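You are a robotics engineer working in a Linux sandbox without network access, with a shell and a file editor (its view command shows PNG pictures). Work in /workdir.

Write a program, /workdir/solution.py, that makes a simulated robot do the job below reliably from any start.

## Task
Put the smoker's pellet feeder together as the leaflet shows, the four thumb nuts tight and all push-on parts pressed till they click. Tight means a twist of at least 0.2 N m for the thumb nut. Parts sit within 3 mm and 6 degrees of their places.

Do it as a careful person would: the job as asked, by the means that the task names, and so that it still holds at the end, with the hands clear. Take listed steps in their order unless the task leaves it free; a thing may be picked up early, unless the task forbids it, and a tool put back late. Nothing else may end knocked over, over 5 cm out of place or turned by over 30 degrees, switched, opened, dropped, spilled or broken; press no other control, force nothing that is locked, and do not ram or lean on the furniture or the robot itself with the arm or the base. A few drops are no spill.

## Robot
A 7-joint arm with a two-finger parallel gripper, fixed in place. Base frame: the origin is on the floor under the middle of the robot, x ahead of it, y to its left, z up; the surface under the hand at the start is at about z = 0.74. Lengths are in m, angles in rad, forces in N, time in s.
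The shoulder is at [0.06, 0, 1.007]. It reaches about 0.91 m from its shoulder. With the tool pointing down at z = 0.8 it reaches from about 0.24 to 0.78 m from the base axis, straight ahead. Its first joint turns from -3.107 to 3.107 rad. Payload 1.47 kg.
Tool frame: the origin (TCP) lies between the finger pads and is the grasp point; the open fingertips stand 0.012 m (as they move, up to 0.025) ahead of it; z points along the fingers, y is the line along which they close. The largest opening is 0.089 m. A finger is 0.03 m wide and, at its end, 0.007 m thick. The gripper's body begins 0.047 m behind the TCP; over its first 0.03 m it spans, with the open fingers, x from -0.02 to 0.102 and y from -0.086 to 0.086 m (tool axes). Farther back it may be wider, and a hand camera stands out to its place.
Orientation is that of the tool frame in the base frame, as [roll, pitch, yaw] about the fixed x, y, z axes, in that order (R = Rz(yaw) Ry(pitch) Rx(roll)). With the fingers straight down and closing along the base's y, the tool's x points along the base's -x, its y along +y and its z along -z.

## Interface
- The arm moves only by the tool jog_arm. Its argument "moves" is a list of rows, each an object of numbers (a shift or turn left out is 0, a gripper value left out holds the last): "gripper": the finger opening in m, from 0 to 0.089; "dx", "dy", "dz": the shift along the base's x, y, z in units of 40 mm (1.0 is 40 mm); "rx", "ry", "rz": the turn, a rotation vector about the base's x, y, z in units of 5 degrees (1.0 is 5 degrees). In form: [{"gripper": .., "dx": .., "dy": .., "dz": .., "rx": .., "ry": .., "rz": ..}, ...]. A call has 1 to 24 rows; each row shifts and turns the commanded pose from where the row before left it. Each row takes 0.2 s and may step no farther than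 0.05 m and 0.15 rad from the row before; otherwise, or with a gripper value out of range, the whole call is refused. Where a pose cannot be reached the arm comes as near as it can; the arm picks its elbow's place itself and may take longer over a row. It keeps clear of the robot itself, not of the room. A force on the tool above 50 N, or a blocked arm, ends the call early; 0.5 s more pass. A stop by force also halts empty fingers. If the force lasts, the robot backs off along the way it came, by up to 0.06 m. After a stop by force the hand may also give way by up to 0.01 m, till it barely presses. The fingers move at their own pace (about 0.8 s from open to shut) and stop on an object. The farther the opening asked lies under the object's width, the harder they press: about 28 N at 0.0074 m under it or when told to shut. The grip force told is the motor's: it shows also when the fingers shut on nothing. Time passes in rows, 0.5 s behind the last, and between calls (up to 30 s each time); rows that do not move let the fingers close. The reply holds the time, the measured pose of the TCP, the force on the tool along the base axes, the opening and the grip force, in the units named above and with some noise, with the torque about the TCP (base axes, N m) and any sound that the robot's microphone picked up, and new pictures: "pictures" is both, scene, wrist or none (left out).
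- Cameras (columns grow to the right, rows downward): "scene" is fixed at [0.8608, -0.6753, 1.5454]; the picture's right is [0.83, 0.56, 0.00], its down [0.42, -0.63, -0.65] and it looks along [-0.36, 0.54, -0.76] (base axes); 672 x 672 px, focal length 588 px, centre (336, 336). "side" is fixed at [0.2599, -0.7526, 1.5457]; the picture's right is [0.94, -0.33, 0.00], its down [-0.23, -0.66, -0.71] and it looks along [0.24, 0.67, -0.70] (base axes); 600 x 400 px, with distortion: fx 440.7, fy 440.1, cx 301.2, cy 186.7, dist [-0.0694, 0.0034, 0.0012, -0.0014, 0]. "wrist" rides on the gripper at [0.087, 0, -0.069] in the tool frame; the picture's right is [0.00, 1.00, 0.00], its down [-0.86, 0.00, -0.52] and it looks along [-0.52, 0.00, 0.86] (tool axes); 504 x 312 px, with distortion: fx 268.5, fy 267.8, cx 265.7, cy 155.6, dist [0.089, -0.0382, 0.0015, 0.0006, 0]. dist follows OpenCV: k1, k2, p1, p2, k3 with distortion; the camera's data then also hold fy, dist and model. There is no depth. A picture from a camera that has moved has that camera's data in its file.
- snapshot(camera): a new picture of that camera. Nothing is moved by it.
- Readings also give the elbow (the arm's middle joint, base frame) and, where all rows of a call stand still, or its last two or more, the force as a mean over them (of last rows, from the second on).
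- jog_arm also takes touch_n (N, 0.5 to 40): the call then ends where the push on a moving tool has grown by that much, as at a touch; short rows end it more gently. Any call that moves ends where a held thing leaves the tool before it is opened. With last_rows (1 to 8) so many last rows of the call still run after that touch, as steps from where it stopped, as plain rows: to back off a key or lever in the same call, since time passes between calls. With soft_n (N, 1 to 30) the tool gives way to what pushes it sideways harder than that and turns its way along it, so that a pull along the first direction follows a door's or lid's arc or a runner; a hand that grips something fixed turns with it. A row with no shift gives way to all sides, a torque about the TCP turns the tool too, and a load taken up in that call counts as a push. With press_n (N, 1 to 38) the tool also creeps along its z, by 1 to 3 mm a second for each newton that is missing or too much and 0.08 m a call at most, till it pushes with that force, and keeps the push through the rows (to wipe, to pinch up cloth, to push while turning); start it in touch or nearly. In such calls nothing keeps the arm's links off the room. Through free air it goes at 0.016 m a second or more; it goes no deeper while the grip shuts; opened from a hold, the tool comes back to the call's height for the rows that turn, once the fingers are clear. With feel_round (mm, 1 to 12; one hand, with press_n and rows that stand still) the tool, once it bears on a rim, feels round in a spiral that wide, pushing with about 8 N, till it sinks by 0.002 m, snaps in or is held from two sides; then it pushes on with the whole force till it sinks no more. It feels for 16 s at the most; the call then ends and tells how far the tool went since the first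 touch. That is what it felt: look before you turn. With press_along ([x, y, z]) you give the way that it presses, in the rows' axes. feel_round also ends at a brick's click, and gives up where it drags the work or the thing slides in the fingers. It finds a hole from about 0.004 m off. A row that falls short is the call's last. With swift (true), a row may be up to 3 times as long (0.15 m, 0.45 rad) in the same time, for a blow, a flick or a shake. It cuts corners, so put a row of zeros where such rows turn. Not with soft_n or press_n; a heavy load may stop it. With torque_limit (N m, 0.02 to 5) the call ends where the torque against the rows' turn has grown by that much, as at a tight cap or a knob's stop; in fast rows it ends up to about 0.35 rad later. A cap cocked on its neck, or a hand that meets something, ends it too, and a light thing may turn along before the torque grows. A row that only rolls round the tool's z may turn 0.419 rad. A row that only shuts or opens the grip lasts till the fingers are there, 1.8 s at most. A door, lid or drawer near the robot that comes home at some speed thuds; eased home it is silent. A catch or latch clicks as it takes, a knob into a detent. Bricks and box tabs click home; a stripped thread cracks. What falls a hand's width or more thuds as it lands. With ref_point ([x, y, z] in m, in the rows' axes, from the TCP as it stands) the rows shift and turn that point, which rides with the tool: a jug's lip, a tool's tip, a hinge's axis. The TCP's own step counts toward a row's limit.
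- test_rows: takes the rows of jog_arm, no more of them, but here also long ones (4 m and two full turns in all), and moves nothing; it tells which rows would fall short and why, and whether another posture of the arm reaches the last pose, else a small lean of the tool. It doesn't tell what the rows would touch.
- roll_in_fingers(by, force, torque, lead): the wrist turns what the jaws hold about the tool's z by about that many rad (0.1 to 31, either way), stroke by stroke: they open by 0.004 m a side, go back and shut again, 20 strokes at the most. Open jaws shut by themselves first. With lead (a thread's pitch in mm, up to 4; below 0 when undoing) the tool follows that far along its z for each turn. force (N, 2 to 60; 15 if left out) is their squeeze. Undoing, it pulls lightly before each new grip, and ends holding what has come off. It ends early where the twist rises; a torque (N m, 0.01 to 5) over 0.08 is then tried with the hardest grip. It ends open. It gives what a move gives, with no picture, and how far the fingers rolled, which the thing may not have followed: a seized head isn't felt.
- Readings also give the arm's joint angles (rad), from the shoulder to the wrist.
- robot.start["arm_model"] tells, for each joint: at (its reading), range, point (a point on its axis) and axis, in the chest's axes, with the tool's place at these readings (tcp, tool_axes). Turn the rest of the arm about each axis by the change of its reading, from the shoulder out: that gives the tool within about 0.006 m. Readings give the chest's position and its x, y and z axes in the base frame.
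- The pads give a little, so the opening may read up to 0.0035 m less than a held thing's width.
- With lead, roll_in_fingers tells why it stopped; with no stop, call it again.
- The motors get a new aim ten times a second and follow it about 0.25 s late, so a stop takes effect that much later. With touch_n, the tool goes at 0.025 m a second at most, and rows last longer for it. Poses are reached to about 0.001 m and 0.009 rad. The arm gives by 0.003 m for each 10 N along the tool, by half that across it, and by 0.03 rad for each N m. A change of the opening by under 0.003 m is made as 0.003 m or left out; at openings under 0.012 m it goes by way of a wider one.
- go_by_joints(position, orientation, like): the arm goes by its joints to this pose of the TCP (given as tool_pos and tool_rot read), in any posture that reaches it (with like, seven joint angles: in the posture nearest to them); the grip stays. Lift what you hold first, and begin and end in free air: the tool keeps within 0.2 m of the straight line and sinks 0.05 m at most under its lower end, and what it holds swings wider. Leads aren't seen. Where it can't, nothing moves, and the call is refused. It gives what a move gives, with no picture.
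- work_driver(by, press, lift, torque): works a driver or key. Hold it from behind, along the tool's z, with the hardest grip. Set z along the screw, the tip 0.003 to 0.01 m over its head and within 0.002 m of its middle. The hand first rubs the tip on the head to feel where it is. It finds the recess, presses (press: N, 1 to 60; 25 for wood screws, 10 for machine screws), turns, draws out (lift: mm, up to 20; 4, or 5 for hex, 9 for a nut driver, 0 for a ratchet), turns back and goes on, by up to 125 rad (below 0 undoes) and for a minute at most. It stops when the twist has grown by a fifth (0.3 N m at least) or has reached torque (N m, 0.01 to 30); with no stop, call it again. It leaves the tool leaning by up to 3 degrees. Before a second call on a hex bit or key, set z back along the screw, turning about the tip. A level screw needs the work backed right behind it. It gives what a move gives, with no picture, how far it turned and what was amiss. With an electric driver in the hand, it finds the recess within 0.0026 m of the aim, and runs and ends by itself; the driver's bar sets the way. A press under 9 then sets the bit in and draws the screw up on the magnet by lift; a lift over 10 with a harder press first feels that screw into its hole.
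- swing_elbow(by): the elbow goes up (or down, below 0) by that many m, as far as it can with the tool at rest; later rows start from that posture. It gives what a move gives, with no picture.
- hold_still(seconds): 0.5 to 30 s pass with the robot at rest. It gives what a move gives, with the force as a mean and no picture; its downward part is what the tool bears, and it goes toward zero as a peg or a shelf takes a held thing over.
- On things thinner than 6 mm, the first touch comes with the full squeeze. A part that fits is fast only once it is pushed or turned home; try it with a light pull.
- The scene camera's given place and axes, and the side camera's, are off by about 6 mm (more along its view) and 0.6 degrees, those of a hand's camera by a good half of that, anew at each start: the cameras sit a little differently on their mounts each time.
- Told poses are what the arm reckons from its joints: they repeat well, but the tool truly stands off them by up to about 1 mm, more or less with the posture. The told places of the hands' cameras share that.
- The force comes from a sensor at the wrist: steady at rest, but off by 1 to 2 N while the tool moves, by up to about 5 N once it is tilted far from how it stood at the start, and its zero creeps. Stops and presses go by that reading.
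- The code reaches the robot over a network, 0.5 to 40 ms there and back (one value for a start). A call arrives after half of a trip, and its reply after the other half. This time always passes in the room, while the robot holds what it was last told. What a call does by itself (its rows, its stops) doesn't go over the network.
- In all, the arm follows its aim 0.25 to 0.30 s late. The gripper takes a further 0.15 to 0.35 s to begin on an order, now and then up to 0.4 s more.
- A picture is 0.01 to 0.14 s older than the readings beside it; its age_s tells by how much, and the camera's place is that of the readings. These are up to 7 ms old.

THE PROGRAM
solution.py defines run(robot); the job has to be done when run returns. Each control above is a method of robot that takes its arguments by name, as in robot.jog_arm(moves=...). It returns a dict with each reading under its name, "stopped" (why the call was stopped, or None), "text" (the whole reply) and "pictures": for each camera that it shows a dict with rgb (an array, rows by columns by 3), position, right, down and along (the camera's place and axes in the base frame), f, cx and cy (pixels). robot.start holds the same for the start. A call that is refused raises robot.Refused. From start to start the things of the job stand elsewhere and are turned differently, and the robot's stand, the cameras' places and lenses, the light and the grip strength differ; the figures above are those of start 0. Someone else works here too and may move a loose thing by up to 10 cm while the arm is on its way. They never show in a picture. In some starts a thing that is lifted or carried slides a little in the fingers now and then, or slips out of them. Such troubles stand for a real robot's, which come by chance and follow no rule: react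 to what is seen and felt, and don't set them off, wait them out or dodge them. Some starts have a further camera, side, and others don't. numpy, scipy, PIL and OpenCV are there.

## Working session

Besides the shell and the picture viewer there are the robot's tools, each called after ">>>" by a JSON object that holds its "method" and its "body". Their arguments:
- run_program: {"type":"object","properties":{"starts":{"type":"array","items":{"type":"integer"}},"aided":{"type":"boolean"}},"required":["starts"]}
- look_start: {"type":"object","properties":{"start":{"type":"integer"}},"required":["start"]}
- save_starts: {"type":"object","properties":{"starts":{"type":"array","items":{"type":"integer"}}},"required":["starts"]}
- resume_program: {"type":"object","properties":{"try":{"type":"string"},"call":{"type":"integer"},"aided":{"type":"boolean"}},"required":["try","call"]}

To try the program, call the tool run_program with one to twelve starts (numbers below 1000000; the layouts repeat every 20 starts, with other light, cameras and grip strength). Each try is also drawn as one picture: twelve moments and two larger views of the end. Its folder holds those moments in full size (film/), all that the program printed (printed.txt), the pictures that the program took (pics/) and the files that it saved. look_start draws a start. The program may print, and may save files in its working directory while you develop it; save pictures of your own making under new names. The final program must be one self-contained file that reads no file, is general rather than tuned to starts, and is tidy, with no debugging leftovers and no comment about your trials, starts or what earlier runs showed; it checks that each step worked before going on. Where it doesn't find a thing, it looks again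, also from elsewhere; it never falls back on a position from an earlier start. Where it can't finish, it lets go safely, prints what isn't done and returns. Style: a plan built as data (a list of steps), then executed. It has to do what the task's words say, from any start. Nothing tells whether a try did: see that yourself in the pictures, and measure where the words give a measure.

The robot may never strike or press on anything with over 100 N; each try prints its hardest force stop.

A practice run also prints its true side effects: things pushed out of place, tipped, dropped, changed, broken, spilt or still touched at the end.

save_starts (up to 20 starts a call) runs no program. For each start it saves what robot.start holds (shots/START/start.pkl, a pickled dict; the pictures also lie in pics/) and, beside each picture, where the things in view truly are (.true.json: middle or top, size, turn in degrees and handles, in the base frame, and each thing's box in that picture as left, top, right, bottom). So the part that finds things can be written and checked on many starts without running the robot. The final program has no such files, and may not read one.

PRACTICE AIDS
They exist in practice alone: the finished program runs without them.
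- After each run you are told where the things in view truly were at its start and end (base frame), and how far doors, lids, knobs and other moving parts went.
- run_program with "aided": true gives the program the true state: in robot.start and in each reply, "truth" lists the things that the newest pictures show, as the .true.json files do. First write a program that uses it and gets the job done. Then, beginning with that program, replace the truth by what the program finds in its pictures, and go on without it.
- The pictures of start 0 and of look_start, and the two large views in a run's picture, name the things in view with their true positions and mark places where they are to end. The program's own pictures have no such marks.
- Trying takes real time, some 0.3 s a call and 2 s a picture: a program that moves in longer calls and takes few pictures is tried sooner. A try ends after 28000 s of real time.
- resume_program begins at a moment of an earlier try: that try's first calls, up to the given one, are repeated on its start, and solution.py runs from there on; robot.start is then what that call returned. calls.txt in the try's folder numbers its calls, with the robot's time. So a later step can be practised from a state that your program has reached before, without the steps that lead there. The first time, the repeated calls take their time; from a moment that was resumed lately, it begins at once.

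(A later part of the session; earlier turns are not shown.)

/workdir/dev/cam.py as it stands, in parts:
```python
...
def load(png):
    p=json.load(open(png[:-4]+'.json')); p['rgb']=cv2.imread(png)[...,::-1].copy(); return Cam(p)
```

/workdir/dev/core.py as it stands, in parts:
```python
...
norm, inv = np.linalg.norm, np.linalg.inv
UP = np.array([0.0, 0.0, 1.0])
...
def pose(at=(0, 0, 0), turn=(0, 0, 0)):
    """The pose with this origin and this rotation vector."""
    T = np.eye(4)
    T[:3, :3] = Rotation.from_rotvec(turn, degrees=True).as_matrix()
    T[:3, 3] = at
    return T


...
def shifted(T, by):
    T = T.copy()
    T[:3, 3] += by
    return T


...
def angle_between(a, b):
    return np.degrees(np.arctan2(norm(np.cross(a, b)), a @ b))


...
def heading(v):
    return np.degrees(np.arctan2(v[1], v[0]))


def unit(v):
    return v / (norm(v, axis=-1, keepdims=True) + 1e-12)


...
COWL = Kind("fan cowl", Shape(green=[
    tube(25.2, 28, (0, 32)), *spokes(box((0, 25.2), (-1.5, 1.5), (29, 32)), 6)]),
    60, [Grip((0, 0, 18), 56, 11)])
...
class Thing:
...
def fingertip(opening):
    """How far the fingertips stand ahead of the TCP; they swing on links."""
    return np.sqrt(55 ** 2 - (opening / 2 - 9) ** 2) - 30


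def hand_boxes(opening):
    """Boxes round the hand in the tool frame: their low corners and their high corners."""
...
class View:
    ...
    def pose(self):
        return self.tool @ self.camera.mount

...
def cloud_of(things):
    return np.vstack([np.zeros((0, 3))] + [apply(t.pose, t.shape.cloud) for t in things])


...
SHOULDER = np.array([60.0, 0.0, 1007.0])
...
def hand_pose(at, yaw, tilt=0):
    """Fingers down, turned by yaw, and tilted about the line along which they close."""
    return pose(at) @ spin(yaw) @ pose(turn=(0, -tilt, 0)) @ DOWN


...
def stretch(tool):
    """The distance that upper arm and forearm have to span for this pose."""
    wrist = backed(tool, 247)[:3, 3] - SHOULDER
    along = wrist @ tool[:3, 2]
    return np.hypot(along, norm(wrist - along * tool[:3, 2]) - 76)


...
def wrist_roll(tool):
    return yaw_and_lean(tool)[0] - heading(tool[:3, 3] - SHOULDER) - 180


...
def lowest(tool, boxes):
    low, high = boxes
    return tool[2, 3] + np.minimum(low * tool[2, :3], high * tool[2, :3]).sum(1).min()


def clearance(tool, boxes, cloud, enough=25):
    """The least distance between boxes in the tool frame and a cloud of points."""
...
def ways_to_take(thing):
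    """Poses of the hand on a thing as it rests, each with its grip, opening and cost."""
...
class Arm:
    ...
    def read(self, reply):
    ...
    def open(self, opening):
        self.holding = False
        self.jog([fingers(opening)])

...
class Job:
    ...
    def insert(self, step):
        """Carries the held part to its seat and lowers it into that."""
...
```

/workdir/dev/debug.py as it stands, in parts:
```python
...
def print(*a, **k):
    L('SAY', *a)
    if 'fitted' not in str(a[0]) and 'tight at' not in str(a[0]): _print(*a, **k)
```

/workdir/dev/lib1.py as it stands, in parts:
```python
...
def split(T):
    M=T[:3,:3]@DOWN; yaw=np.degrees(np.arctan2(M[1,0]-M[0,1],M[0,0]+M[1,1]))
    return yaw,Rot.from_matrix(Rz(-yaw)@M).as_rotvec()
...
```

>>> {"method": "run_program", "body": {"starts": [107,108,109,110,111,112,113,114,115,116]}}

```text
start 107: the program ran to its end; ended at 1268 s after 589 calls; force stops 0; side effects: none; picture: runs/033_start107/film.png
truly, at the start (base frame, m): fire pot middle [0.564, 0.226, 0.761], turned -120.0 degrees; burn grate middle [0.439, 0.295, 0.769], turned -121.0 degrees; auger middle [0.715, 0.067, 0.769], turned -110.0 degrees; trough cover middle [0.698, 0.254, 0.759], turned -80.0 degrees; feed throat middle [0.599, 0.448, 0.766], turned -105.0 degrees; finger guard middle [0.582, 0.36, 0.757], turned -72.0 degrees; gear motor middle [0.706, -0.241, 0.803], turned -81.0 degrees; igniter middle [0.53, -0.439, 0.779], turned -120.0 degrees; bearing cap middle [0.742, -0.153, 0.749], turned -110.0 degrees; coupling clip middle [0.506, -0.218, 0.75], turned -113.0 degrees; cooling fan middle [0.438, -0.22, 0.75], turned -110.0 degrees; fan cowl middle [0.707, -0.384, 0.756], turned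 -78.0 degrees; thumb nut middle [0.437, -0.351, 0.771], turned -120.0 degrees; thumb nut middle [0.407, -0.403, 0.771], turned -120.0 degrees; thumb nut middle [0.489, -0.381, 0.771], turned -120.0 degrees; thumb nut middle [0.459, -0.433, 0.771], turned -120.0 degrees
truly, at the end (base frame, m): fire pot middle [0.57, 0.128, 0.77], turned -107.0 degrees; burn grate middle [0.571, 0.128, 0.781], turned -135.0 degrees; auger middle [0.57, 0.005, 0.812], turned -90.0 degrees; trough cover middle [0.57, 0.017, 0.827], turned -90.0 degrees; feed throat middle [0.57, -0.015, 0.861], turned -140.0 degrees; finger guard middle [0.57, -0.015, 0.888], turned -90.0 degrees; gear motor middle [0.57, -0.119, 0.812], turned -90.0 degrees; igniter middle [0.624, 0.152, 0.78], turned -64.0 degrees; bearing cap middle [0.57, -0.052, 0.827], turned -91.0 degrees; coupling clip middle [0.57, -0.082, 0.814], turned -90.0 degrees; cooling fan middle [0.57, -0.129, 0.872], turned -90.0 degrees; fan cowl middle [0.57, -0.129, 0.873], turned -89.0 degrees; thumb nut middle [0.628, -0.128, 0.772], turned -105.0 degrees; thumb nut middle [0.512, -0.128, 0.772], turned 173.0 degrees; thumb nut middle [0.534, 0.058, 0.83], turned -74.0 degrees; thumb nut middle [0.606, 0.058, 0.83], turned -93.0 degrees
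fire pot: fitted
igniter: fitted
burn grate: fitted
auger: fitted
bearing cap: fitted
trough cover: fitted
thumb nut: tight at 0.27 N m
thumb nut: fitted
thumb nut: tight at 0.27 N m
thumb nut: fitted
gear motor: fitted
thumb nut: tight at 0.30 N m
thumb nut: fitted
thumb nut: tight at 0.27 N m
thumb nut: fitted
coupling clip: fitted
cooling fan: fitted
fan cowl: fitted
feed throat: fitted
finger guard: fitted

start 108: the program ran to its end; ended at 1323 s after 602 calls; force stops 0; side effects: none; picture: runs/033_start108/film.png
truly, at the start (base frame, m): fire pot middle [0.462, 0.258, 0.761], turned -58.0 degrees; burn grate middle [0.464, 0.367, 0.769], turned -108.0 degrees; auger middle [0.686, 0.047, 0.769], turned -90.0 degrees; trough cover middle [0.73, 0.219, 0.759], turned -89.0 degrees; feed throat middle [0.733, 0.366, 0.766], turned -103.0 degrees; finger guard middle [0.563, 0.316, 0.757], turned -83.0 degrees; gear motor middle [0.702, -0.249, 0.803], turned -84.0 degrees; igniter middle [0.627, -0.434, 0.779], turned -109.0 degrees; bearing cap middle [0.69, -0.145, 0.749], turned -88.0 degrees; coupling clip middle [0.439, -0.267, 0.75], turned -75.0 degrees; cooling fan middle [0.44, -0.125, 0.75], turned -120.0 degrees; fan cowl middle [0.83, -0.349, 0.756], turned -120.0 degrees; thumb nut middle [0.518, -0.366, 0.771], turned -109.0 degrees; thumb nut middle [0.499, -0.423, 0.771], turned -109.0 degrees; thumb nut middle [0.575, -0.385, 0.771], turned -109.0 degrees; thumb nut middle [0.556, -0.442, 0.771], turned -109.0 degrees
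truly, at the end (base frame, m): fire pot middle [0.57, 0.128, 0.77], turned -31.0 degrees; burn grate middle [0.57, 0.128, 0.781], turned -135.0 degrees; auger middle [0.57, 0.006, 0.812], turned -90.0 degrees; trough cover middle [0.569, 0.018, 0.827], turned -90.0 degrees; feed throat middle [0.57, -0.015, 0.861], turned -142.0 degrees; finger guard middle [0.57, -0.015, 0.888], turned -91.0 degrees; gear motor middle [0.57, -0.119, 0.812], turned -90.0 degrees; igniter middle [0.624, 0.152, 0.78], turned -56.0 degrees; bearing cap middle [0.57, -0.052, 0.827], turned -91.0 degrees; coupling clip middle [0.571, -0.081, 0.814], turned -90.0 degrees; cooling fan middle [0.57, -0.128, 0.872], turned -91.0 degrees; fan cowl middle [0.57, -0.128, 0.873], turned -90.0 degrees; thumb nut middle [0.511, -0.128, 0.772], turned -143.0 degrees; thumb nut middle [0.534, 0.058, 0.83], turned -60.0 degrees; thumb nut middle [0.627, -0.128, 0.772], turned -104.0 degrees; thumb nut middle [0.606, 0.058, 0.83], turned -73.0 degrees
fire pot: fitted
igniter: fitted
burn grate: fitted
auger: fitted
bearing cap: fitted
trough cover: fitted
thumb nut: tight at 0.29 N m
thumb nut: fitted
thumb nut: tight at 0.29 N m
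thumb nut: fitted
gear motor: fitted
thumb nut: tight at 0.27 N m
thumb nut: fitted
thumb nut: tight at 0.30 N m
thumb nut: fitted
coupling clip: fitted
cooling fan: fitted
fan cowl: fitted
feed throat: fitted
finger guard: fitted

start 109: the program ran to its end; ended at 1688 s after 792 calls; force stops 0; side effects: none; picture: runs/033_start109/film.png
truly, at the start (base frame, m): fire pot middle [0.392, 0.137, 0.761], turned -113.0 degrees; burn grate middle [0.521, 0.376, 0.769], turned -97.0 degrees; auger middle [0.72, 0.055, 0.769], turned -110.0 degrees; trough cover middle [0.698, 0.278, 0.759], turned -94.0 degrees; feed throat middle [0.614, 0.394, 0.766], turned -105.0 degrees; finger guard middle [0.549, 0.243, 0.757], turned -127.0 degrees; gear motor middle [0.693, -0.23, 0.803], turned -93.0 degrees; igniter middle [0.567, -0.364, 0.779], turned -79.0 degrees; bearing cap middle [0.72, -0.141, 0.749], turned -74.0 degrees; coupling clip middle [0.38, -0.207, 0.75], turned -61.0 degrees; cooling fan middle [0.452, -0.181, 0.75], turned -71.0 degrees; fan cowl middle [0.705, -0.418, 0.756], turned -111.0 degrees; thumb nut middle [0.439, -0.359, 0.771], turned -79.0 degrees; thumb nut middle [0.45, -0.418, 0.771], turned -79.0 degrees; thumb nut middle [0.497, -0.347, 0.771], turned -79.0 degrees; thumb nut middle [0.509, -0.406, 0.771], turned -79.0 degrees
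truly, at the end (base frame, m): fire pot middle [0.57, 0.128, 0.77], turned -73.0 degrees; burn grate middle [0.571, 0.128, 0.781], turned -136.0 degrees; auger middle [0.57, 0.005, 0.812], turned -90.0 degrees; trough cover middle [0.571, 0.018, 0.827], turned -90.0 degrees; feed throat middle [0.571, -0.014, 0.861], turned -137.0 degrees; finger guard middle [0.571, -0.014, 0.888], turned -150.0 degrees; gear motor middle [0.569, -0.118, 0.812], turned -90.0 degrees; igniter middle [0.624, 0.152, 0.78], turned -33.0 degrees; bearing cap middle [0.57, -0.052, 0.827], turned -90.0 degrees; coupling clip middle [0.569, -0.081, 0.814], turned -91.0 degrees; cooling fan middle [0.569, -0.128, 0.872], turned -90.0 degrees; fan cowl middle [0.569, -0.128, 0.873], turned -90.0 degrees; thumb nut middle [0.628, -0.128, 0.772], turned -64.0 degrees; thumb nut middle [0.534, 0.058, 0.83], turned -43.0 degrees; thumb nut middle [0.606, 0.058, 0.83], turned -69.0 degrees; thumb nut middle [0.512, -0.128, 0.772], turned -103.0 degrees
fire pot: fitted
igniter: fitted
burn grate: fitted
auger: fitted
bearing cap: fitted
trough cover: fitted
thumb nut: tight at 0.29 N m
thumb nut: fitted
thumb nut: tight at 0.29 N m
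thumb nut: fitted
gear motor: fitted
thumb nut: tight at 0.33 N m
thumb nut: fitted
thumb nut: tight at 0.27 N m
thumb nut: fitted
coupling clip: fitted
cooling fan: fitted
fan cowl: fitted
feed throat: fitted
finger guard: fitted

start 110: the program ran to its end; ended at 1237 s after 570 calls; force stops 0; side effects: none; picture: runs/033_start110/film.png
truly, at the start (base frame, m): fire pot middle [0.469, 0.242, 0.761], turned -117.0 degrees; burn grate middle [0.403, 0.326, 0.769], turned -84.0 degrees; auger middle [0.698, 0.004, 0.769], turned -97.0 degrees; trough cover middle [0.697, 0.262, 0.759], turned -95.0 degrees; feed throat middle [0.641, 0.4, 0.766], turned -112.0 degrees; finger guard middle [0.583, 0.306, 0.757], turned -93.0 degrees; gear motor middle [0.693, -0.243, 0.803], turned -85.0 degrees; igniter middle [0.634, -0.376, 0.779], turned -65.0 degrees; bearing cap middle [0.727, -0.171, 0.749], turned -82.0 degrees; coupling clip middle [0.41, -0.138, 0.75], turned -79.0 degrees; cooling fan middle [0.523, -0.222, 0.75], turned -60.0 degrees; fan cowl middle [0.743, -0.336, 0.756], turned -80.0 degrees; thumb nut middle [0.508, -0.402, 0.771], turned -65.0 degrees; thumb nut middle [0.533, -0.456, 0.771], turned -65.0 degrees; thumb nut middle [0.562, -0.376, 0.771], turned -65.0 degrees; thumb nut middle [0.588, -0.43, 0.771], turned -65.0 degrees
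truly, at the end (base frame, m): fire pot middle [0.57, 0.127, 0.77], turned -101.0 degrees; burn grate middle [0.571, 0.127, 0.781], turned -135.0 degrees; auger middle [0.57, 0.005, 0.812], turned -90.0 degrees; trough cover middle [0.57, 0.017, 0.827], turned -90.0 degrees; feed throat middle [0.57, -0.014, 0.861], turned -147.0 degrees; finger guard middle [0.57, -0.014, 0.888], turned -151.0 degrees; gear motor middle [0.571, -0.119, 0.812], turned -90.0 degrees; igniter middle [0.624, 0.152, 0.78], turned -24.0 degrees; bearing cap middle [0.57, -0.052, 0.827], turned -90.0 degrees; coupling clip middle [0.571, -0.081, 0.814], turned -90.0 degrees; cooling fan middle [0.571, -0.128, 0.872], turned -30.0 degrees; fan cowl middle [0.571, -0.128, 0.873], turned -90.0 degrees; thumb nut middle [0.534, 0.058, 0.83], turned -52.0 degrees; thumb nut middle [0.606, 0.058, 0.83], turned -61.0 degrees; thumb nut middle [0.512, -0.128, 0.772], turned -171.0 degrees; thumb nut middle [0.628, -0.128, 0.772], turned -61.0 degrees
fire pot: fitted
igniter: fitted
burn grate: fitted
auger: fitted
bearing cap: fitted
trough cover: fitted
thumb nut: tight at 0.27 N m
thumb nut: fitted
thumb nut: tight at 0.35 N m
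thumb nut: fitted
gear motor: fitted
thumb nut: tight at 0.34 N m
thumb nut: fitted
thumb nut: tight at 0.30 N m
thumb nut: fitted
coupling clip: fitted
cooling fan: fitted
fan cowl: fitted
feed throat: fitted
finger guard: fitted

start 111: the program ran to its end; ended at 1851 s after 712 calls; force stops 0; side effects: none; picture: runs/033_start111/film.png
truly, at the start (base frame, m): fire pot middle [0.435, 0.114, 0.761], turned -120.0 degrees; burn grate middle [0.549, 0.391, 0.769], turned -114.0 degrees; auger middle [0.709, 0.075, 0.769], turned -81.0 degrees; trough cover middle [0.708, 0.281, 0.759], turned -88.0 degrees; feed throat middle [0.737, 0.4, 0.766], turned -97.0 degrees; finger guard middle [0.489, 0.262, 0.757], turned -71.0 degrees; gear motor middle [0.719, -0.24, 0.803], turned -86.0 degrees; igniter middle [0.62, -0.393, 0.779], turned -80.0 degrees; bearing cap middle [0.713, -0.128, 0.749], turned -60.0 degrees; coupling clip middle [0.463, -0.147, 0.75], turned -105.0 degrees; cooling fan middle [0.575, -0.264, 0.75], turned -68.0 degrees; fan cowl middle [0.854, -0.276, 0.756], turned -57.0 degrees; thumb nut middle [0.492, -0.386, 0.771], turned -80.0 degrees; thumb nut middle [0.502, -0.445, 0.771], turned -80.0 degrees; thumb nut middle [0.551, -0.375, 0.771], turned -80.0 degrees; thumb nut middle [0.561, -0.434, 0.771], turned -80.0 degrees
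truly, at the end (base frame, m): fire pot middle [0.57, 0.128, 0.77], turned -76.0 degrees; burn grate middle [0.571, 0.127, 0.781], turned -135.0 degrees; auger middle [0.57, 0.006, 0.812], turned -90.0 degrees; trough cover middle [0.571, 0.017, 0.827], turned -90.0 degrees; feed throat middle [0.737, 0.4, 0.766], turned -97.0 degrees; finger guard middle [0.489, 0.262, 0.757], turned -71.0 degrees; gear motor middle [0.57, -0.119, 0.812], turned -90.0 degrees; igniter middle [0.624, 0.152, 0.78], turned -23.0 degrees; bearing cap middle [0.57, -0.052, 0.827], turned -90.0 degrees; coupling clip middle [0.57, -0.082, 0.814], turned 90.0 degrees; cooling fan middle [0.57, -0.129, 0.872], turned -30.0 degrees; fan cowl middle [0.895, -0.321, 0.756], turned -63.0 degrees; thumb nut middle [0.512, -0.128, 0.772], turned -111.0 degrees; thumb nut middle [0.606, 0.058, 0.83], turned -45.0 degrees; thumb nut middle [0.628, -0.128, 0.772], turned -80.0 degrees; thumb nut middle [0.534, 0.058, 0.83], turned -49.0 degrees
fire pot: fitted
igniter: fitted
burn grate: fitted
auger: fitted
bearing cap: fitted
trough cover: fitted
thumb nut: tight at 0.28 N m
thumb nut: fitted
thumb nut: tight at 0.28 N m
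thumb nut: fitted
gear motor: fitted
thumb nut: tight at 0.27 N m
thumb nut: fitted
thumb nut: tight at 0.30 N m
thumb nut: fitted
coupling clip: fitted
cooling fan: fitted
fan cowl: the hand can't get at it
not done: fan cowl, feed throat, finger guard

start 112: the program ran to its end; ended at 1416 s after 635 calls; force stops 0; side effects: none; picture: runs/033_start112/film.png
truly, at the start (base frame, m): fire pot middle [0.447, 0.257, 0.761], turned -85.0 degrees; burn grate middle [0.578, 0.232, 0.769], turned -118.0 degrees; auger middle [0.707, 0.068, 0.769], turned -92.0 degrees; trough cover middle [0.696, 0.266, 0.759], turned -92.0 degrees; feed throat middle [0.613, 0.401, 0.766], turned -91.0 degrees; finger guard middle [0.534, 0.345, 0.757], turned -107.0 degrees; gear motor middle [0.707, -0.245, 0.803], turned -102.0 degrees; igniter middle [0.614, -0.416, 0.779], turned -104.0 degrees; bearing cap middle [0.686, -0.115, 0.749], turned -51.0 degrees; coupling clip middle [0.451, -0.145, 0.75], turned -61.0 degrees; cooling fan middle [0.515, -0.229, 0.75], turned -95.0 degrees; fan cowl middle [0.771, -0.381, 0.756], turned -94.0 degrees; thumb nut middle [0.5, -0.357, 0.771], turned -104.0 degrees; thumb nut middle [0.485, -0.416, 0.771], turned -104.0 degrees; thumb nut middle [0.558, -0.372, 0.771], turned -104.0 degrees; thumb nut middle [0.544, -0.43, 0.771], turned -104.0 degrees
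truly, at the end (base frame, m): fire pot middle [0.571, 0.128, 0.77], turned -54.0 degrees; burn grate middle [0.571, 0.128, 0.781], turned -135.0 degrees; auger middle [0.57, 0.005, 0.812], turned -90.0 degrees; trough cover middle [0.57, 0.018, 0.827], turned -90.0 degrees; feed throat middle [0.57, -0.014, 0.861], turned -131.0 degrees; finger guard middle [0.57, -0.015, 0.888], turned -150.0 degrees; gear motor middle [0.571, -0.119, 0.812], turned -90.0 degrees; igniter middle [0.624, 0.152, 0.78], turned -53.0 degrees; bearing cap middle [0.57, -0.052, 0.827], turned -89.0 degrees; coupling clip middle [0.571, -0.082, 0.814], turned 90.0 degrees; cooling fan middle [0.571, -0.129, 0.872], turned -90.0 degrees; fan cowl middle [0.571, -0.129, 0.873], turned -89.0 degrees; thumb nut middle [0.606, 0.058, 0.83], turned -59.0 degrees; thumb nut middle [0.512, -0.128, 0.772], turned -146.0 degrees; thumb nut middle [0.534, 0.058, 0.83], turned -68.0 degrees; thumb nut middle [0.628, -0.128, 0.772], turned -91.0 degrees
fire pot: fitted
igniter: fitted
burn grate: fitted
auger: fitted
bearing cap: fitted
trough cover: fitted
thumb nut: tight at 0.30 N m
thumb nut: fitted
thumb nut: tight at 0.31 N m
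thumb nut: fitted
gear motor: fitted
thumb nut: tight at 0.37 N m
thumb nut: fitted
thumb nut: tight at 0.30 N m
thumb nut: fitted
coupling clip: fitted
cooling fan: fitted
fan cowl: fitted
feed throat: fitted
finger guard: fitted

start 113: the program ran to its end; ended at 1199 s after 548 calls; force stops 0; side effects: none; picture: runs/033_start113/film.png
truly, at the start (base frame, m): fire pot middle [0.446, 0.228, 0.761], turned -115.0 degrees; burn grate middle [0.551, 0.231, 0.769], turned -123.0 degrees; auger middle [0.727, 0.082, 0.769], turned -114.0 degrees; trough cover middle [0.729, 0.272, 0.759], turned -90.0 degrees; feed throat middle [0.579, 0.434, 0.766], turned -96.0 degrees; finger guard middle [0.605, 0.319, 0.757], turned -117.0 degrees; gear motor middle [0.715, -0.244, 0.803], turned -87.0 degrees; igniter middle [0.637, -0.414, 0.779], turned -97.0 degrees; bearing cap middle [0.729, -0.129, 0.749], turned -92.0 degrees; coupling clip middle [0.44, -0.222, 0.75], turned -122.0 degrees; cooling fan middle [0.594, -0.254, 0.75], turned -79.0 degrees; fan cowl middle [0.737, -0.399, 0.756], turned -100.0 degrees; thumb nut middle [0.516, -0.37, 0.771], turned -97.0 degrees; thumb nut middle [0.509, -0.429, 0.771], turned -97.0 degrees; thumb nut middle [0.576, -0.377, 0.771], turned -97.0 degrees; thumb nut middle [0.569, -0.436, 0.771], turned -97.0 degrees
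truly, at the end (base frame, m): fire pot middle [0.57, 0.127, 0.77], turned -103.0 degrees; burn grate middle [0.571, 0.128, 0.781], turned -135.0 degrees; auger middle [0.57, 0.006, 0.812], turned -90.0 degrees; trough cover middle [0.571, 0.018, 0.827], turned -89.0 degrees; feed throat middle [0.571, -0.014, 0.861], turned -140.0 degrees; finger guard middle [0.571, -0.014, 0.888], turned -149.0 degrees; gear motor middle [0.571, -0.119, 0.812], turned -90.0 degrees; igniter middle [0.624, 0.152, 0.78], turned -48.0 degrees; bearing cap middle [0.57, -0.052, 0.827], turned -90.0 degrees; coupling clip middle [0.571, -0.082, 0.814], turned -90.0 degrees; cooling fan middle [0.571, -0.129, 0.872], turned -90.0 degrees; fan cowl middle [0.571, -0.129, 0.873], turned -90.0 degrees; thumb nut middle [0.606, 0.058, 0.83], turned -72.0 degrees; thumb nut middle [0.512, -0.128, 0.772], turned -125.0 degrees; thumb nut middle [0.628, -0.128, 0.772], turned -88.0 degrees; thumb nut middle [0.534, 0.058, 0.83], turned -81.0 degrees
fire pot: fitted
igniter: fitted
burn grate: fitted
auger: fitted
bearing cap: fitted
trough cover: fitted
thumb nut: tight at 0.37 N m
thumb nut: fitted
thumb nut: tight at 0.31 N m
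thumb nut: fitted
gear motor: fitted
thumb nut: tight at 0.28 N m
thumb nut: fitted
thumb nut: tight at 0.32 N m
thumb nut: fitted
coupling clip: fitted
cooling fan: fitted
fan cowl: fitted
feed throat: fitted
finger guard: fitted

start 114: the program ran to its end; ended at 1250 s after 568 calls; force stops 0; side effects: none; picture: runs/033_start114/film.png
truly, at the start (base frame, m): fire pot middle [0.397, 0.16, 0.761], turned -123.0 degrees; burn grate middle [0.599, 0.231, 0.769], turned -68.0 degrees; auger middle [0.715, -0.021, 0.769], turned -107.0 degrees; trough cover middle [0.711, 0.196, 0.759], turned -85.0 degrees; feed throat middle [0.583, 0.43, 0.766], turned -124.0 degrees; finger guard middle [0.477, 0.323, 0.757], turned -73.0 degrees; gear motor middle [0.72, -0.235, 0.803], turned -88.0 degrees; igniter middle [0.591, -0.401, 0.779], turned -72.0 degrees; bearing cap middle [0.714, -0.153, 0.749], turned -113.0 degrees; coupling clip middle [0.427, -0.145, 0.75], turned -65.0 degrees; cooling fan middle [0.51, -0.251, 0.75], turned -125.0 degrees; fan cowl middle [0.818, -0.34, 0.756], turned -124.0 degrees; thumb nut middle [0.463, -0.411, 0.771], turned -72.0 degrees; thumb nut middle [0.481, -0.468, 0.771], turned -72.0 degrees; thumb nut middle [0.52, -0.393, 0.771], turned -72.0 degrees; thumb nut middle [0.538, -0.45, 0.771], turned -72.0 degrees
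truly, at the end (base frame, m): fire pot middle [0.57, 0.128, 0.77], turned -84.0 degrees; burn grate middle [0.571, 0.128, 0.781], turned -90.0 degrees; auger middle [0.571, 0.005, 0.812], turned -90.0 degrees; trough cover middle [0.57, 0.017, 0.827], turned -90.0 degrees; feed throat middle [0.571, -0.014, 0.861], turned -174.0 degrees; finger guard middle [0.571, -0.014, 0.888], turned -89.0 degrees; gear motor middle [0.571, -0.118, 0.812], turned -90.0 degrees; igniter middle [0.624, 0.152, 0.78], turned -11.0 degrees; bearing cap middle [0.57, -0.052, 0.827], turned -90.0 degrees; coupling clip middle [0.571, -0.081, 0.814], turned -90.0 degrees; cooling fan middle [0.571, -0.128, 0.872], turned -90.0 degrees; fan cowl middle [0.571, -0.128, 0.873], turned -150.0 degrees; thumb nut middle [0.534, 0.058, 0.83], turned -44.0 degrees; thumb nut middle [0.628, -0.128, 0.772], turned -57.0 degrees; thumb nut middle [0.606, 0.058, 0.83], turned -47.0 degrees; thumb nut middle [0.512, -0.128, 0.772], turned -87.0 degrees
fire pot: fitted
igniter: fitted
burn grate: fitted
auger: fitted
bearing cap: fitted
trough cover: fitted
thumb nut: tight at 0.37 N m
thumb nut: fitted
thumb nut: tight at 0.37 N m
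thumb nut: fitted
gear motor: fitted
thumb nut: tight at 0.29 N m
thumb nut: fitted
thumb nut: tight at 0.27 N m
thumb nut: fitted
coupling clip: fitted
cooling fan: fitted
fan cowl: fitted
feed throat: fitted
finger guard: fitted

start 115: the program ran to its end; ended at 1236 s after 555 calls; force stops 0; side effects: none; picture: runs/033_start115/film.png
truly, at the start (base frame, m): fire pot middle [0.408, 0.224, 0.761], turned -63.0 degrees; burn grate middle [0.416, 0.347, 0.769], turned -115.0 degrees; auger middle [0.698, 0.028, 0.769], turned -83.0 degrees; trough cover middle [0.747, 0.2, 0.759], turned -83.0 degrees; feed throat middle [0.762, 0.389, 0.766], turned -102.0 degrees; finger guard middle [0.609, 0.327, 0.757], turned -63.0 degrees; gear motor middle [0.717, -0.23, 0.803], turned -84.0 degrees; igniter middle [0.51, -0.369, 0.779], turned -92.0 degrees; bearing cap middle [0.77, -0.117, 0.749], turned -115.0 degrees; coupling clip middle [0.421, -0.129, 0.75], turned -99.0 degrees; cooling fan middle [0.505, -0.243, 0.75], turned -92.0 degrees; fan cowl middle [0.759, -0.351, 0.756], turned -126.0 degrees; thumb nut middle [0.386, -0.335, 0.771], turned -92.0 degrees; thumb nut middle [0.385, -0.395, 0.771], turned -92.0 degrees; thumb nut middle [0.446, -0.337, 0.771], turned -92.0 degrees; thumb nut middle [0.445, -0.397, 0.771], turned -92.0 degrees
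truly, at the end (base frame, m): fire pot middle [0.57, 0.128, 0.77], turned -32.0 degrees; burn grate middle [0.571, 0.128, 0.781], turned -135.0 degrees; auger middle [0.57, 0.006, 0.812], turned -90.0 degrees; trough cover middle [0.57, 0.018, 0.827], turned -90.0 degrees; feed throat middle [0.57, -0.014, 0.861], turned -140.0 degrees; finger guard middle [0.57, -0.014, 0.888], turned -90.0 degrees; gear motor middle [0.571, -0.119, 0.812], turned -90.0 degrees; igniter middle [0.624, 0.152, 0.78], turned -33.0 degrees; bearing cap middle [0.57, -0.052, 0.827], turned -90.0 degrees; coupling clip middle [0.571, -0.081, 0.814], turned -90.0 degrees; cooling fan middle [0.571, -0.128, 0.872], turned -87.0 degrees; fan cowl middle [0.571, -0.128, 0.873], turned -89.0 degrees; thumb nut middle [0.512, -0.128, 0.772], turned -110.0 degrees; thumb nut middle [0.534, 0.058, 0.83], turned -54.0 degrees; thumb nut middle [0.628, -0.128, 0.772], turned -81.0 degrees; thumb nut middle [0.606, 0.058, 0.83], turned -50.0 degrees
fire pot: fitted
igniter: fitted
burn grate: fitted
auger: fitted
bearing cap: fitted
trough cover: fitted
thumb nut: tight at 0.27 N m
thumb nut: fitted
thumb nut: tight at 0.27 N m
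thumb nut: fitted
gear motor: fitted
thumb nut: tight at 0.31 N m
thumb nut: fitted
thumb nut: tight at 0.29 N m
thumb nut: fitted
coupling clip: fitted
cooling fan: fitted
fan cowl: fitted
feed throat: fitted
finger guard: fitted

start 116: the program ran to its end; ended at 1816 s after 787 calls; force stops 0; side effects: none; picture: runs/033_start116/film.png
truly, at the start (base frame, m): fire pot middle [0.573, 0.229, 0.761], turned -78.0 degrees; burn grate middle [0.451, 0.33, 0.769], turned -59.0 degrees; auger middle [0.741, 0.019, 0.769], turned -91.0 degrees; trough cover middle [0.707, 0.269, 0.759], turned -100.0 degrees; feed throat middle [0.609, 0.445, 0.766], turned -91.0 degrees; finger guard middle [0.568, 0.351, 0.757], turned -116.0 degrees; gear motor middle [0.694, -0.234, 0.803], turned -93.0 degrees; igniter middle [0.621, -0.391, 0.779], turned -79.0 degrees; bearing cap middle [0.715, -0.122, 0.749], turned -68.0 degrees; coupling clip middle [0.398, -0.227, 0.75], turned -103.0 degrees; cooling fan middle [0.53, -0.241, 0.75], turned -63.0 degrees; fan cowl middle [0.842, -0.305, 0.756], turned -58.0 degrees; thumb nut middle [0.492, -0.387, 0.771], turned -79.0 degrees; thumb nut middle [0.504, -0.445, 0.771], turned -79.0 degrees; thumb nut middle [0.551, -0.375, 0.771], turned -79.0 degrees; thumb nut middle [0.563, -0.434, 0.771], turned -79.0 degrees
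truly, at the end (base frame, m): fire pot middle [0.57, 0.127, 0.77], turned -55.0 degrees; burn grate middle [0.571, 0.127, 0.781], turned -90.0 degrees; auger middle [0.57, 0.005, 0.812], turned -90.0 degrees; trough cover middle [0.569, 0.017, 0.827], turned -90.0 degrees; feed throat middle [0.569, -0.015, 0.861], turned -129.0 degrees; finger guard middle [0.569, -0.014, 0.888], turned -150.0 degrees; gear motor middle [0.57, -0.118, 0.812], turned -91.0 degrees; igniter middle [0.624, 0.152, 0.78], turned -39.0 degrees; bearing cap middle [0.569, -0.052, 0.827], turned -90.0 degrees; coupling clip middle [0.571, -0.081, 0.814], turned -90.0 degrees; cooling fan middle [0.57, -0.128, 0.872], turned -31.0 degrees; fan cowl middle [0.57, -0.128, 0.873], turned -30.0 degrees; thumb nut middle [0.606, 0.058, 0.83], turned -52.0 degrees; thumb nut middle [0.511, -0.128, 0.772], turned -110.0 degrees; thumb nut middle [0.534, 0.058, 0.83], turned -49.0 degrees; thumb nut middle [0.627, -0.128, 0.772], turned 118.0 degrees
fire pot: fitted
igniter: fitted
burn grate: fitted
auger: fitted
bearing cap: fitted
trough cover: fitted
thumb nut: tight at 0.34 N m
thumb nut: fitted
thumb nut: tight at 0.30 N m
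thumb nut: fitted
gear motor: fitted
thumb nut: tight at 0.37 N m
thumb nut: fitted
thumb nut: tight at 0.29 N m
thumb nut: fitted
coupling clip: fitted
cooling fan: fitted
fan cowl: fitted
feed throat: fitted
finger guard: fitted
```

```bash
cd /workdir; cp solution.py /tmp/solution_033.py; cat > dev/t49.py <<'E'
from tl import *
import core
t=Thing(COWL,pose((895,-321,740),(0,0,-63)))
core.TILTS=(-45,-55,-60,-65,-70,45,55,60,65,70)
best={}
for tool,grip,op,cost in ways_to_take(t):
    lean=round(angle_between(tool[:3,2],-UP)); roll=round(wrist_roll(tool)); up=tool[2,0]>0
    far=max(stretch(tool),stretch(shifted(tool,30*UP)))
    k=(lean,up,op,round(cost-abs(lean)/3))
    v=(far,roll,lowest(tool,hand_boxes(op))-740,clearance(tool,hand_boxes(op),cloud_of([t])),tool[:3,3].round(0))
    if k not in best or v[0]<best[k][0]: best[k]=v
for k in sorted(best):
    if k[2]==64 and k[1] or k[2]==70: print(k,'far %.0f roll %d low %.0f own %.1f'%best[k][:4],best[k][4])
top=np.array([895,-321,772.]); h=heading(top-SHOULDER)
for d in (0,10,15):
  for tilt in (-45,-55,-65,45,55,65):
    tool=hand_pose(top-d*unit((top-SHOULDER)*(1,1,0)),h,tilt)@pose((-15*np.sign(tilt),0,-fingertip(0)))
    if stretch(tool)<700: print('draw',d,tilt,'%.0f'%stretch(tool),'roll %.0f'%wrist_roll(tool),'low %.0f'%(lowest(tool,hand_boxes(0))-740))
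E
dev/r t49.py; grep -c . runs/033_start111/calls.txt; ls runs/033_start111/pics | wc -l; head -c 600 runs/033_start111/calls.txt
```

```text
(45, np.False_, 70, 4) far 676 roll -174 low -7 own 7.0 [ 895. -321.  773.]
(45, np.True_, 64, 34) far 676 roll 6 low 8 own 4.0 [ 895. -321.  773.]
(45, np.True_, 64, 52) far 671 roll 6 low 2 own 4.0 [ 889. -319.  767.]
(45, np.True_, 70, 4) far 676 roll 6 low 9 own 7.0 [ 895. -321.  773.]
(55, np.False_, 70, 4) far 669 roll -174 low -27 own 7.0 [ 897. -321.  772.]
(55, np.True_, 64, 34) far 669 roll 6 low 8 own 4.0 [ 897. -321.  772.]
(55, np.True_, 64, 52) far 666 roll 6 low 1 own 4.0 [ 892. -320.  764.]
(55, np.True_, 70, 4) far 669 roll 6 low 9 own 7.0 [ 897. -321.  772.]
(60, np.False_, 70, 4) far 670 roll 171 low -36 own 7.1 [ 898. -323.  771.]
(60, np.True_, 64, 34) far 670 roll -9 low 8 own 4.1 [ 898. -323.  771.]
(60, np.True_, 64, 52) far 668 roll -9 low 0 own 4.1 [ 894. -321.  763.]
(60, np.True_, 70, 4) far 670 roll -9 low 9 own 7.1 [ 898. -323.  771.]
(65, np.True_, 64, 52) far 673 roll -9 low -0 own 4.1 [ 898. -323.  762.]
(70, np.True_, 64, 52) far 679 roll 21 low -6 own 3.7 [ 904. -321.  760.]
draw 0 45 665 roll -180 low 19
draw 0 55 650 roll -180 low -0
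draw 0 65 647 roll -180 low -19
draw 10 45 655 roll -180 low 19
draw 10 55 641 roll -180 low -0
draw 10 65 638 roll -180 low -19
draw 15 45 650 roll -180 low 19
draw 15 55 636 roll -180 low -0
draw 15 65 633 roll -180 low -19
712
424
1 5.0 s jog_arm
2 5.0 s snapshot
3 7.7 s jog_arm
4 7.7 s snapshot
5 10.3 s jog_arm
6 10.3 s snapshot
7 12.9 s jog_arm
8 12.9 s snapshot
9 15.5 s jog_arm
10 15.5 s snapshot
11 18.1 s jog_arm
12 18.1 s snapshot
13 20.5 s jog_arm
14 20.6 s snapshot
15 22.9 s jog_arm
16 23.0 s snapshot
17 25.4 s jog_arm
18 25.4 s snapshot
19 27.8 s jog_arm
20 27.8 s snapshot
21 61.2 s jog_arm
22 62.1 s jog_arm
23 62.1 s snapshot
24 66.0 s jog_arm
25 66.0 s snapshot
26 69.8 s jog_arm
27 69.8 s snapshot
28 73.6 s jog_arm
29 73.6 s snapshot
30 76.8 s jog_arm
31 77.8 s jog_arm
32 77.8 s snapshot
33 113.2 s jog_arm
34 
```

View /workdir/runs/033_start111/film.png

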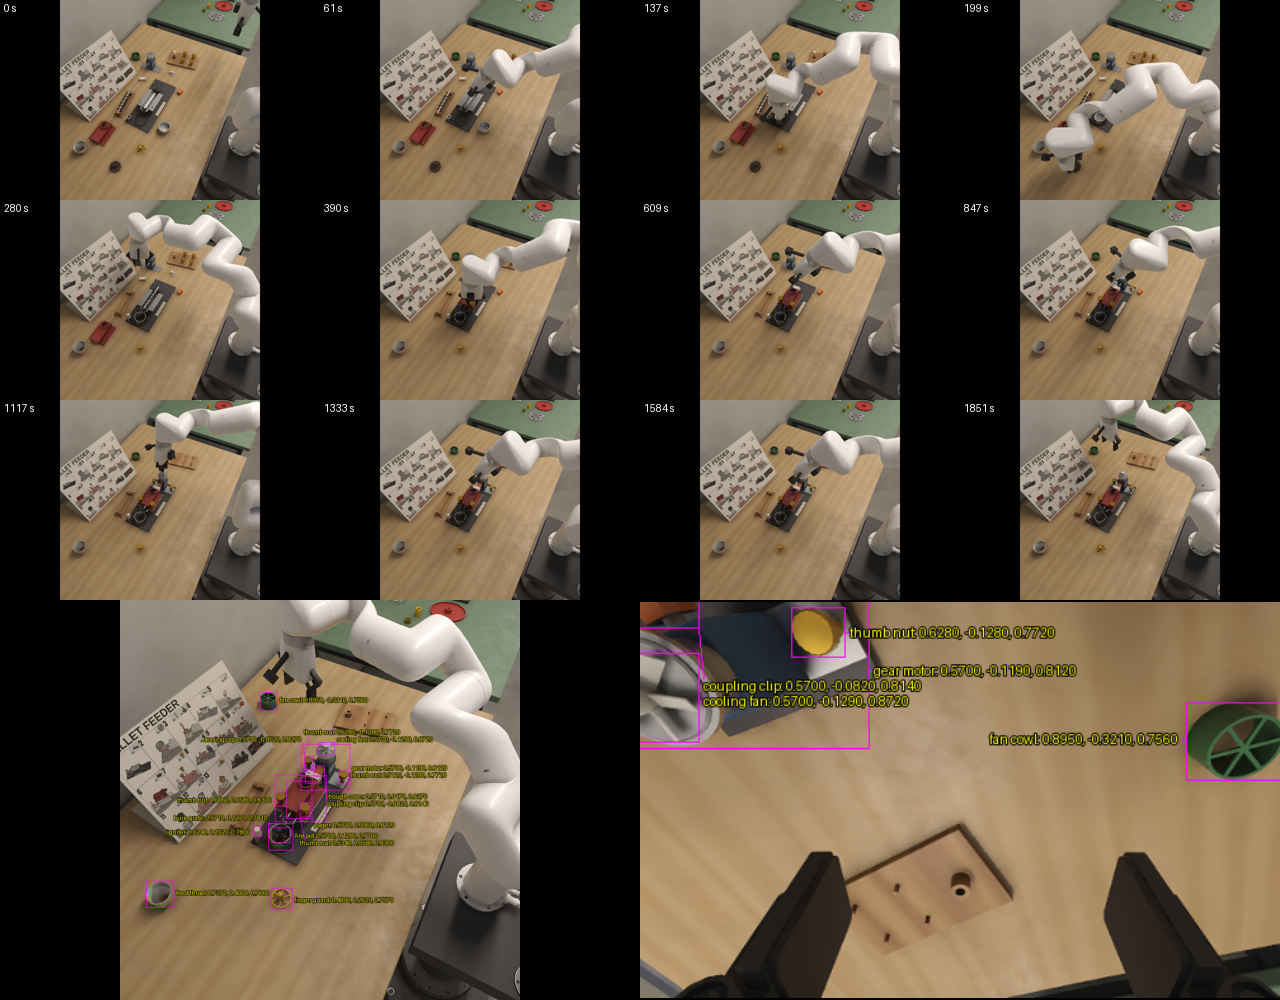

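```bash
cd /workdir && ls runs/033_start111/pics | head -4; python3 - <<'E'
import glob,json,sys,re
sys.path.insert(0,'dev')
from core import *
R='runs/033_start111/'
calls=[l.split() for l in open(R+'calls.txt')]
snaps=[c for c in calls if c[-1]=='snapshot']
fs=sorted(glob.glob(R+'pics/*wrist.png'))
print(len(fs),len(snaps)); print(open(fs[5][:-3]+'json').read()[:400])
off=len(fs)-len(snaps)
for i,f in enumerate(fs):
    if i<off: continue
    c=snaps[i-off]
    if not (1080<float(c[1])<1260 or i-off in(0,1)): continue
    j=json.load(open(f[:-3]+'json')); im=cv2.imread(f).astype(float)
    g=(im[...,1]>im[...,2]*1.12)&(im[...,1]>im[...,0]*1.12)
    n,lab,st,ce=cv2.connectedComponentsWithStats(cv2.dilate(g.astype(np.uint8),np.ones((5,5))))
    out=''
    for k in range(1,n):
        if st[k,4]>250:
            d=np.array(j['along'])+(ce[k,0]-j['cx'])/j['f']*np.array(j['right'])+(ce[k,1]-j['cy'])/j['f']*np.array(j['down']); p=np.array(j['position'])
            q=(p+d*(0.76-p[2])/d[2])*1e3
            if q[1]>-600: out+=' green at %.0f,%.0f (%d px)'%(q[0],q[1],st[k,4])
    print(f[-13:],c[0],c[1],np.round(np.array(j['position'])*1e3),out)
E
```

```text
000_scene.json
000_scene.png
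000_side.json
000_side.png
210 209
{"position": [0.5941, 0.4799, 1.1206], "right": [0.6699, -0.7425, 0.0024], "down": [-0.7425, -0.6698, 0.0025], "along": [-0.0002, -0.0035, -1.0], "f": 268.5, "cx": 265.7, "cy": 155.6, "fy": 267.8, "dist": [0.089, -0.0382, 0.0015, 0.0006, 0], "model": "radial", "age_s": 0.043}
003_wrist.png 2 5.0 [ 593. -484. 1121.]  green at 857,-280 (1717 px)
005_wrist.png 4 7.7 [ 731. -260. 1121.]  green at 859,-277 (1784 px)
512_wrist.png 464 1083.4 [5.750e+02 1.000e+00 1.117e+03] 
514_wrist.png 466 1086.5 [ 636. -326.  944.] 
516_wrist.png 468 1088.2 [ 636. -326.  895.] 
523_wrist.png 475 1096.7 [ 635. -326.  846.] 
526_wrist.png 478 1101.7 [ 657. -139. 1010.] 
528_wrist.png 480 1104.1 [ 657. -139.  987.] 
542_wrist.png 493 1125.6 [ 656. -138. 1015.] 
544_wrist.png 495 1128.1 [ 574.    0. 1116.] 
546_wrist.png 497 1132.5 [ 797. -261.  953.]  green at 860,-278 (4426 px)
548_wrist.png 499 1134.3 [ 832. -271.  917.]  green at 901,-325 (6727 px)
550_wrist.png 501 1138.9 [ 576.   -0. 1115.] 
552_wrist.png 503 1142.9 [ 842. -340. 1067.]  green at 900,-321 (2204 px)
554_wrist.png 505 1144.9 [ 858. -207. 1066.]  green at 899,-325 (2385 px)
556_wrist.png 507 1154.4 [ 672. -358.  950.]  green at 887,-327 (4772 px)
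558_wrist.png 509 1158.3 [ 794. -284.  949.] 
560_wrist.png 511 1162.1 [ 752. -146.  950.]  green at 878,-309 (2569 px)
566_wrist.png 516 1199.9 [ 574.    0. 1116.] 
568_wrist.png 518 1203.8 [ 832. -360. 1067.]  green at 900,-321 (2271 px)
570_wrist.png 520 1205.8 [ 876. -244. 1067.]  green at 898,-324 (2161 px)
572_wrist.png 522 1214.8 [ 672. -357.  950.]  green at 886,-326 (4711 px)
574_wrist.png 524 1218.5 [ 794. -282.  950.] 
576_wrist.png 526 1222.1 [ 752. -146.  950.]  green at 879,-309 (2696 px)
578_wrist.png 528 1252.4 [ 574.   -0. 1116.] 
581_wrist.png 530 1256.3 [ 575. -512. 1117.]  green at 883,-336 (556 px)
583_wrist.png 532 1258.9 [ 723. -294. 1117.]  green at 900,-322 (1985 px)
```

```bash
cd /workdir && cat > dev/t50.py <<'E'
import glob,json,re,numpy as np
GOAL={'fire pot':[(570,128,770)],'burn grate':[(570,128,781)],'auger':[(570,5.5,812)],'trough cover':[(570,18,827)],'feed throat':[(570,-14,861)],'finger guard':[(570,-14,888)],'gear motor':[(570,-119,812)]}
for s in range(107,117):
    R=f'/workdir/runs/033_start{s}/'
    calls=[l.split() for l in open(R+'calls.txt')]
    snaps=[c for c in calls if c[-1]=='snapshot']; fs=sorted(glob.glob(R+'pics/*wrist.png'))[1:]
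    P=np.array([json.load(open(f[:-3]+'json'))['position'] for f in fs])*1e3
    home=P[15]; out=[]; seg=[]
    # a step's pictures: one over the housing, then 2 approach, 1 grip, 2 at the seat, 1 to confirm
    idx=[i for i in range(15,len(P)) if np.linalg.norm(P[i]-home)<12]+[len(P)]
    print(s,len(calls),' '.join('%d'%(b-a)+('' if b-a==7 else '[%s]'%fs[a][-13:-10]) for a,b in zip(idx,idx[1:])))
E
python3 dev/t50.py
```

```text
107 589 7 7 7 7 7 7 7 7 7 4[360] 12[374] 7 7 7 7 7 7
108 602 7 7 4[103] 9[120] 12[147] 7 7 7 7 7 7 7 7 7 7 7 7 7
109 792 7 7 9[113] 7 7 7 4[221] 9[235] 10[261] 9[298] 18[324] 18[374] 20[424] 7 7 7 7 7 7 7 7 7
110 570 7 7 7 7 7 7 7 7 7 7 7 7 7 7 7 7
111 712 7 7 8[098] 7 7 7 7 7 7 7 7 7 7 3[544] 6[550] 6[566] 14[578] 6[608] 6[621] 6[634] 14[647] 6[679] 35[691]
112 635 4[049] 12[065] 7 7 7 7 7 7 7 7 7 7 5[508] 12[528] 7 4[589] 12[603] 7 7
113 548 7 7 7 7 7 7 7 7 7 7 7 7 7 7 7 7
114 568 7 7 7 7 7 7 7 7 7 7 7 7 7 7 7 7
115 555 7 7 7 8[128] 7 7 7 7 7 7 7 7 7 7 7 7
116 787 7 7 4[104] 12[120] 7 7 7 7 7 4[357] 10[370] 10[406] 13[439] 7 4[561] 10[575] 10[608] 12[642] 7 7 7 7 7
```

```bash
cd /workdir && cat > dev/t51.py <<'E'
import glob,json,cv2,numpy as np
ims=[]
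for s,a,n in ((107,360,4),(108,103,4),(109,221,4),(112,49,4),(112,508,5),(112,589,4),(116,104,4),(116,357,4),(116,561,4)):
    R=f'/workdir/runs/033_start{s}/'
    fs=sorted(glob.glob(R+'pics/*wrist.png')); i=[k for k,f in enumerate(fs) if int(f[-13:-10])==a][0]
    calls=[l.split() for l in open(R+'calls.txt')]; sn=[int(c[0]) for c in calls if c[-1]=='snapshot']
    print(s,a,'calls between last picture and the search:',sn[i+n-1]-sn[i+n-2]-1)
    for k in (i+n-1,i+n+4):
        im=cv2.resize(cv2.imread(fs[k]),(336,208),interpolation=cv2.INTER_AREA); cv2.putText(im,'%d %s'%(s,fs[k][-13:-10]),(4,14),0,0.5,(255,255,0),1); ims.append(im)
while len(ims)%4: ims.append(np.zeros_like(ims[0]))
cv2.imwrite('/tmp/a.png',np.vstack([np.hstack(ims[i:i+4]) for i in range(0,len(ims),4)]))
E
python3 dev/t51.py; md5sum solution.py
```

```text
107 360 calls between last picture and the search: 2
108 103 calls between last picture and the search: 3
109 221 calls between last picture and the search: 3
112 49 calls between last picture and the search: 3
112 508 calls between last picture and the search: 6
112 589 calls between last picture and the search: 3
116 104 calls between last picture and the search: 2
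116 357 calls between last picture and the search: 3
116 561 calls between last picture and the search: 3
d523dacc4d3c9d3f5d2805c8a81cc40e  solution.py
```

View /tmp/a.png

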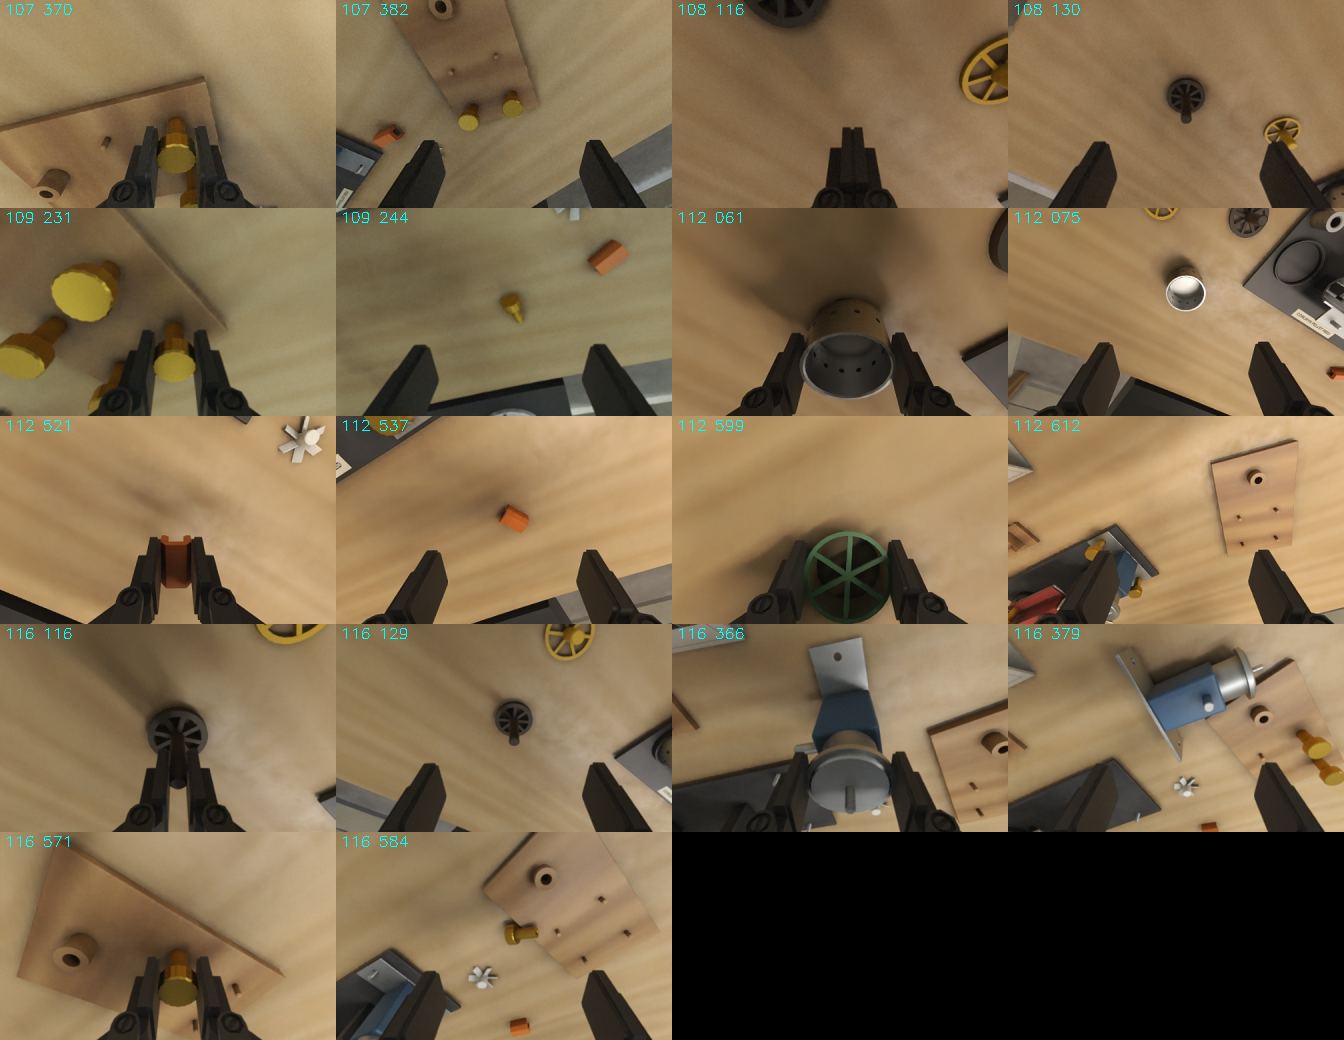

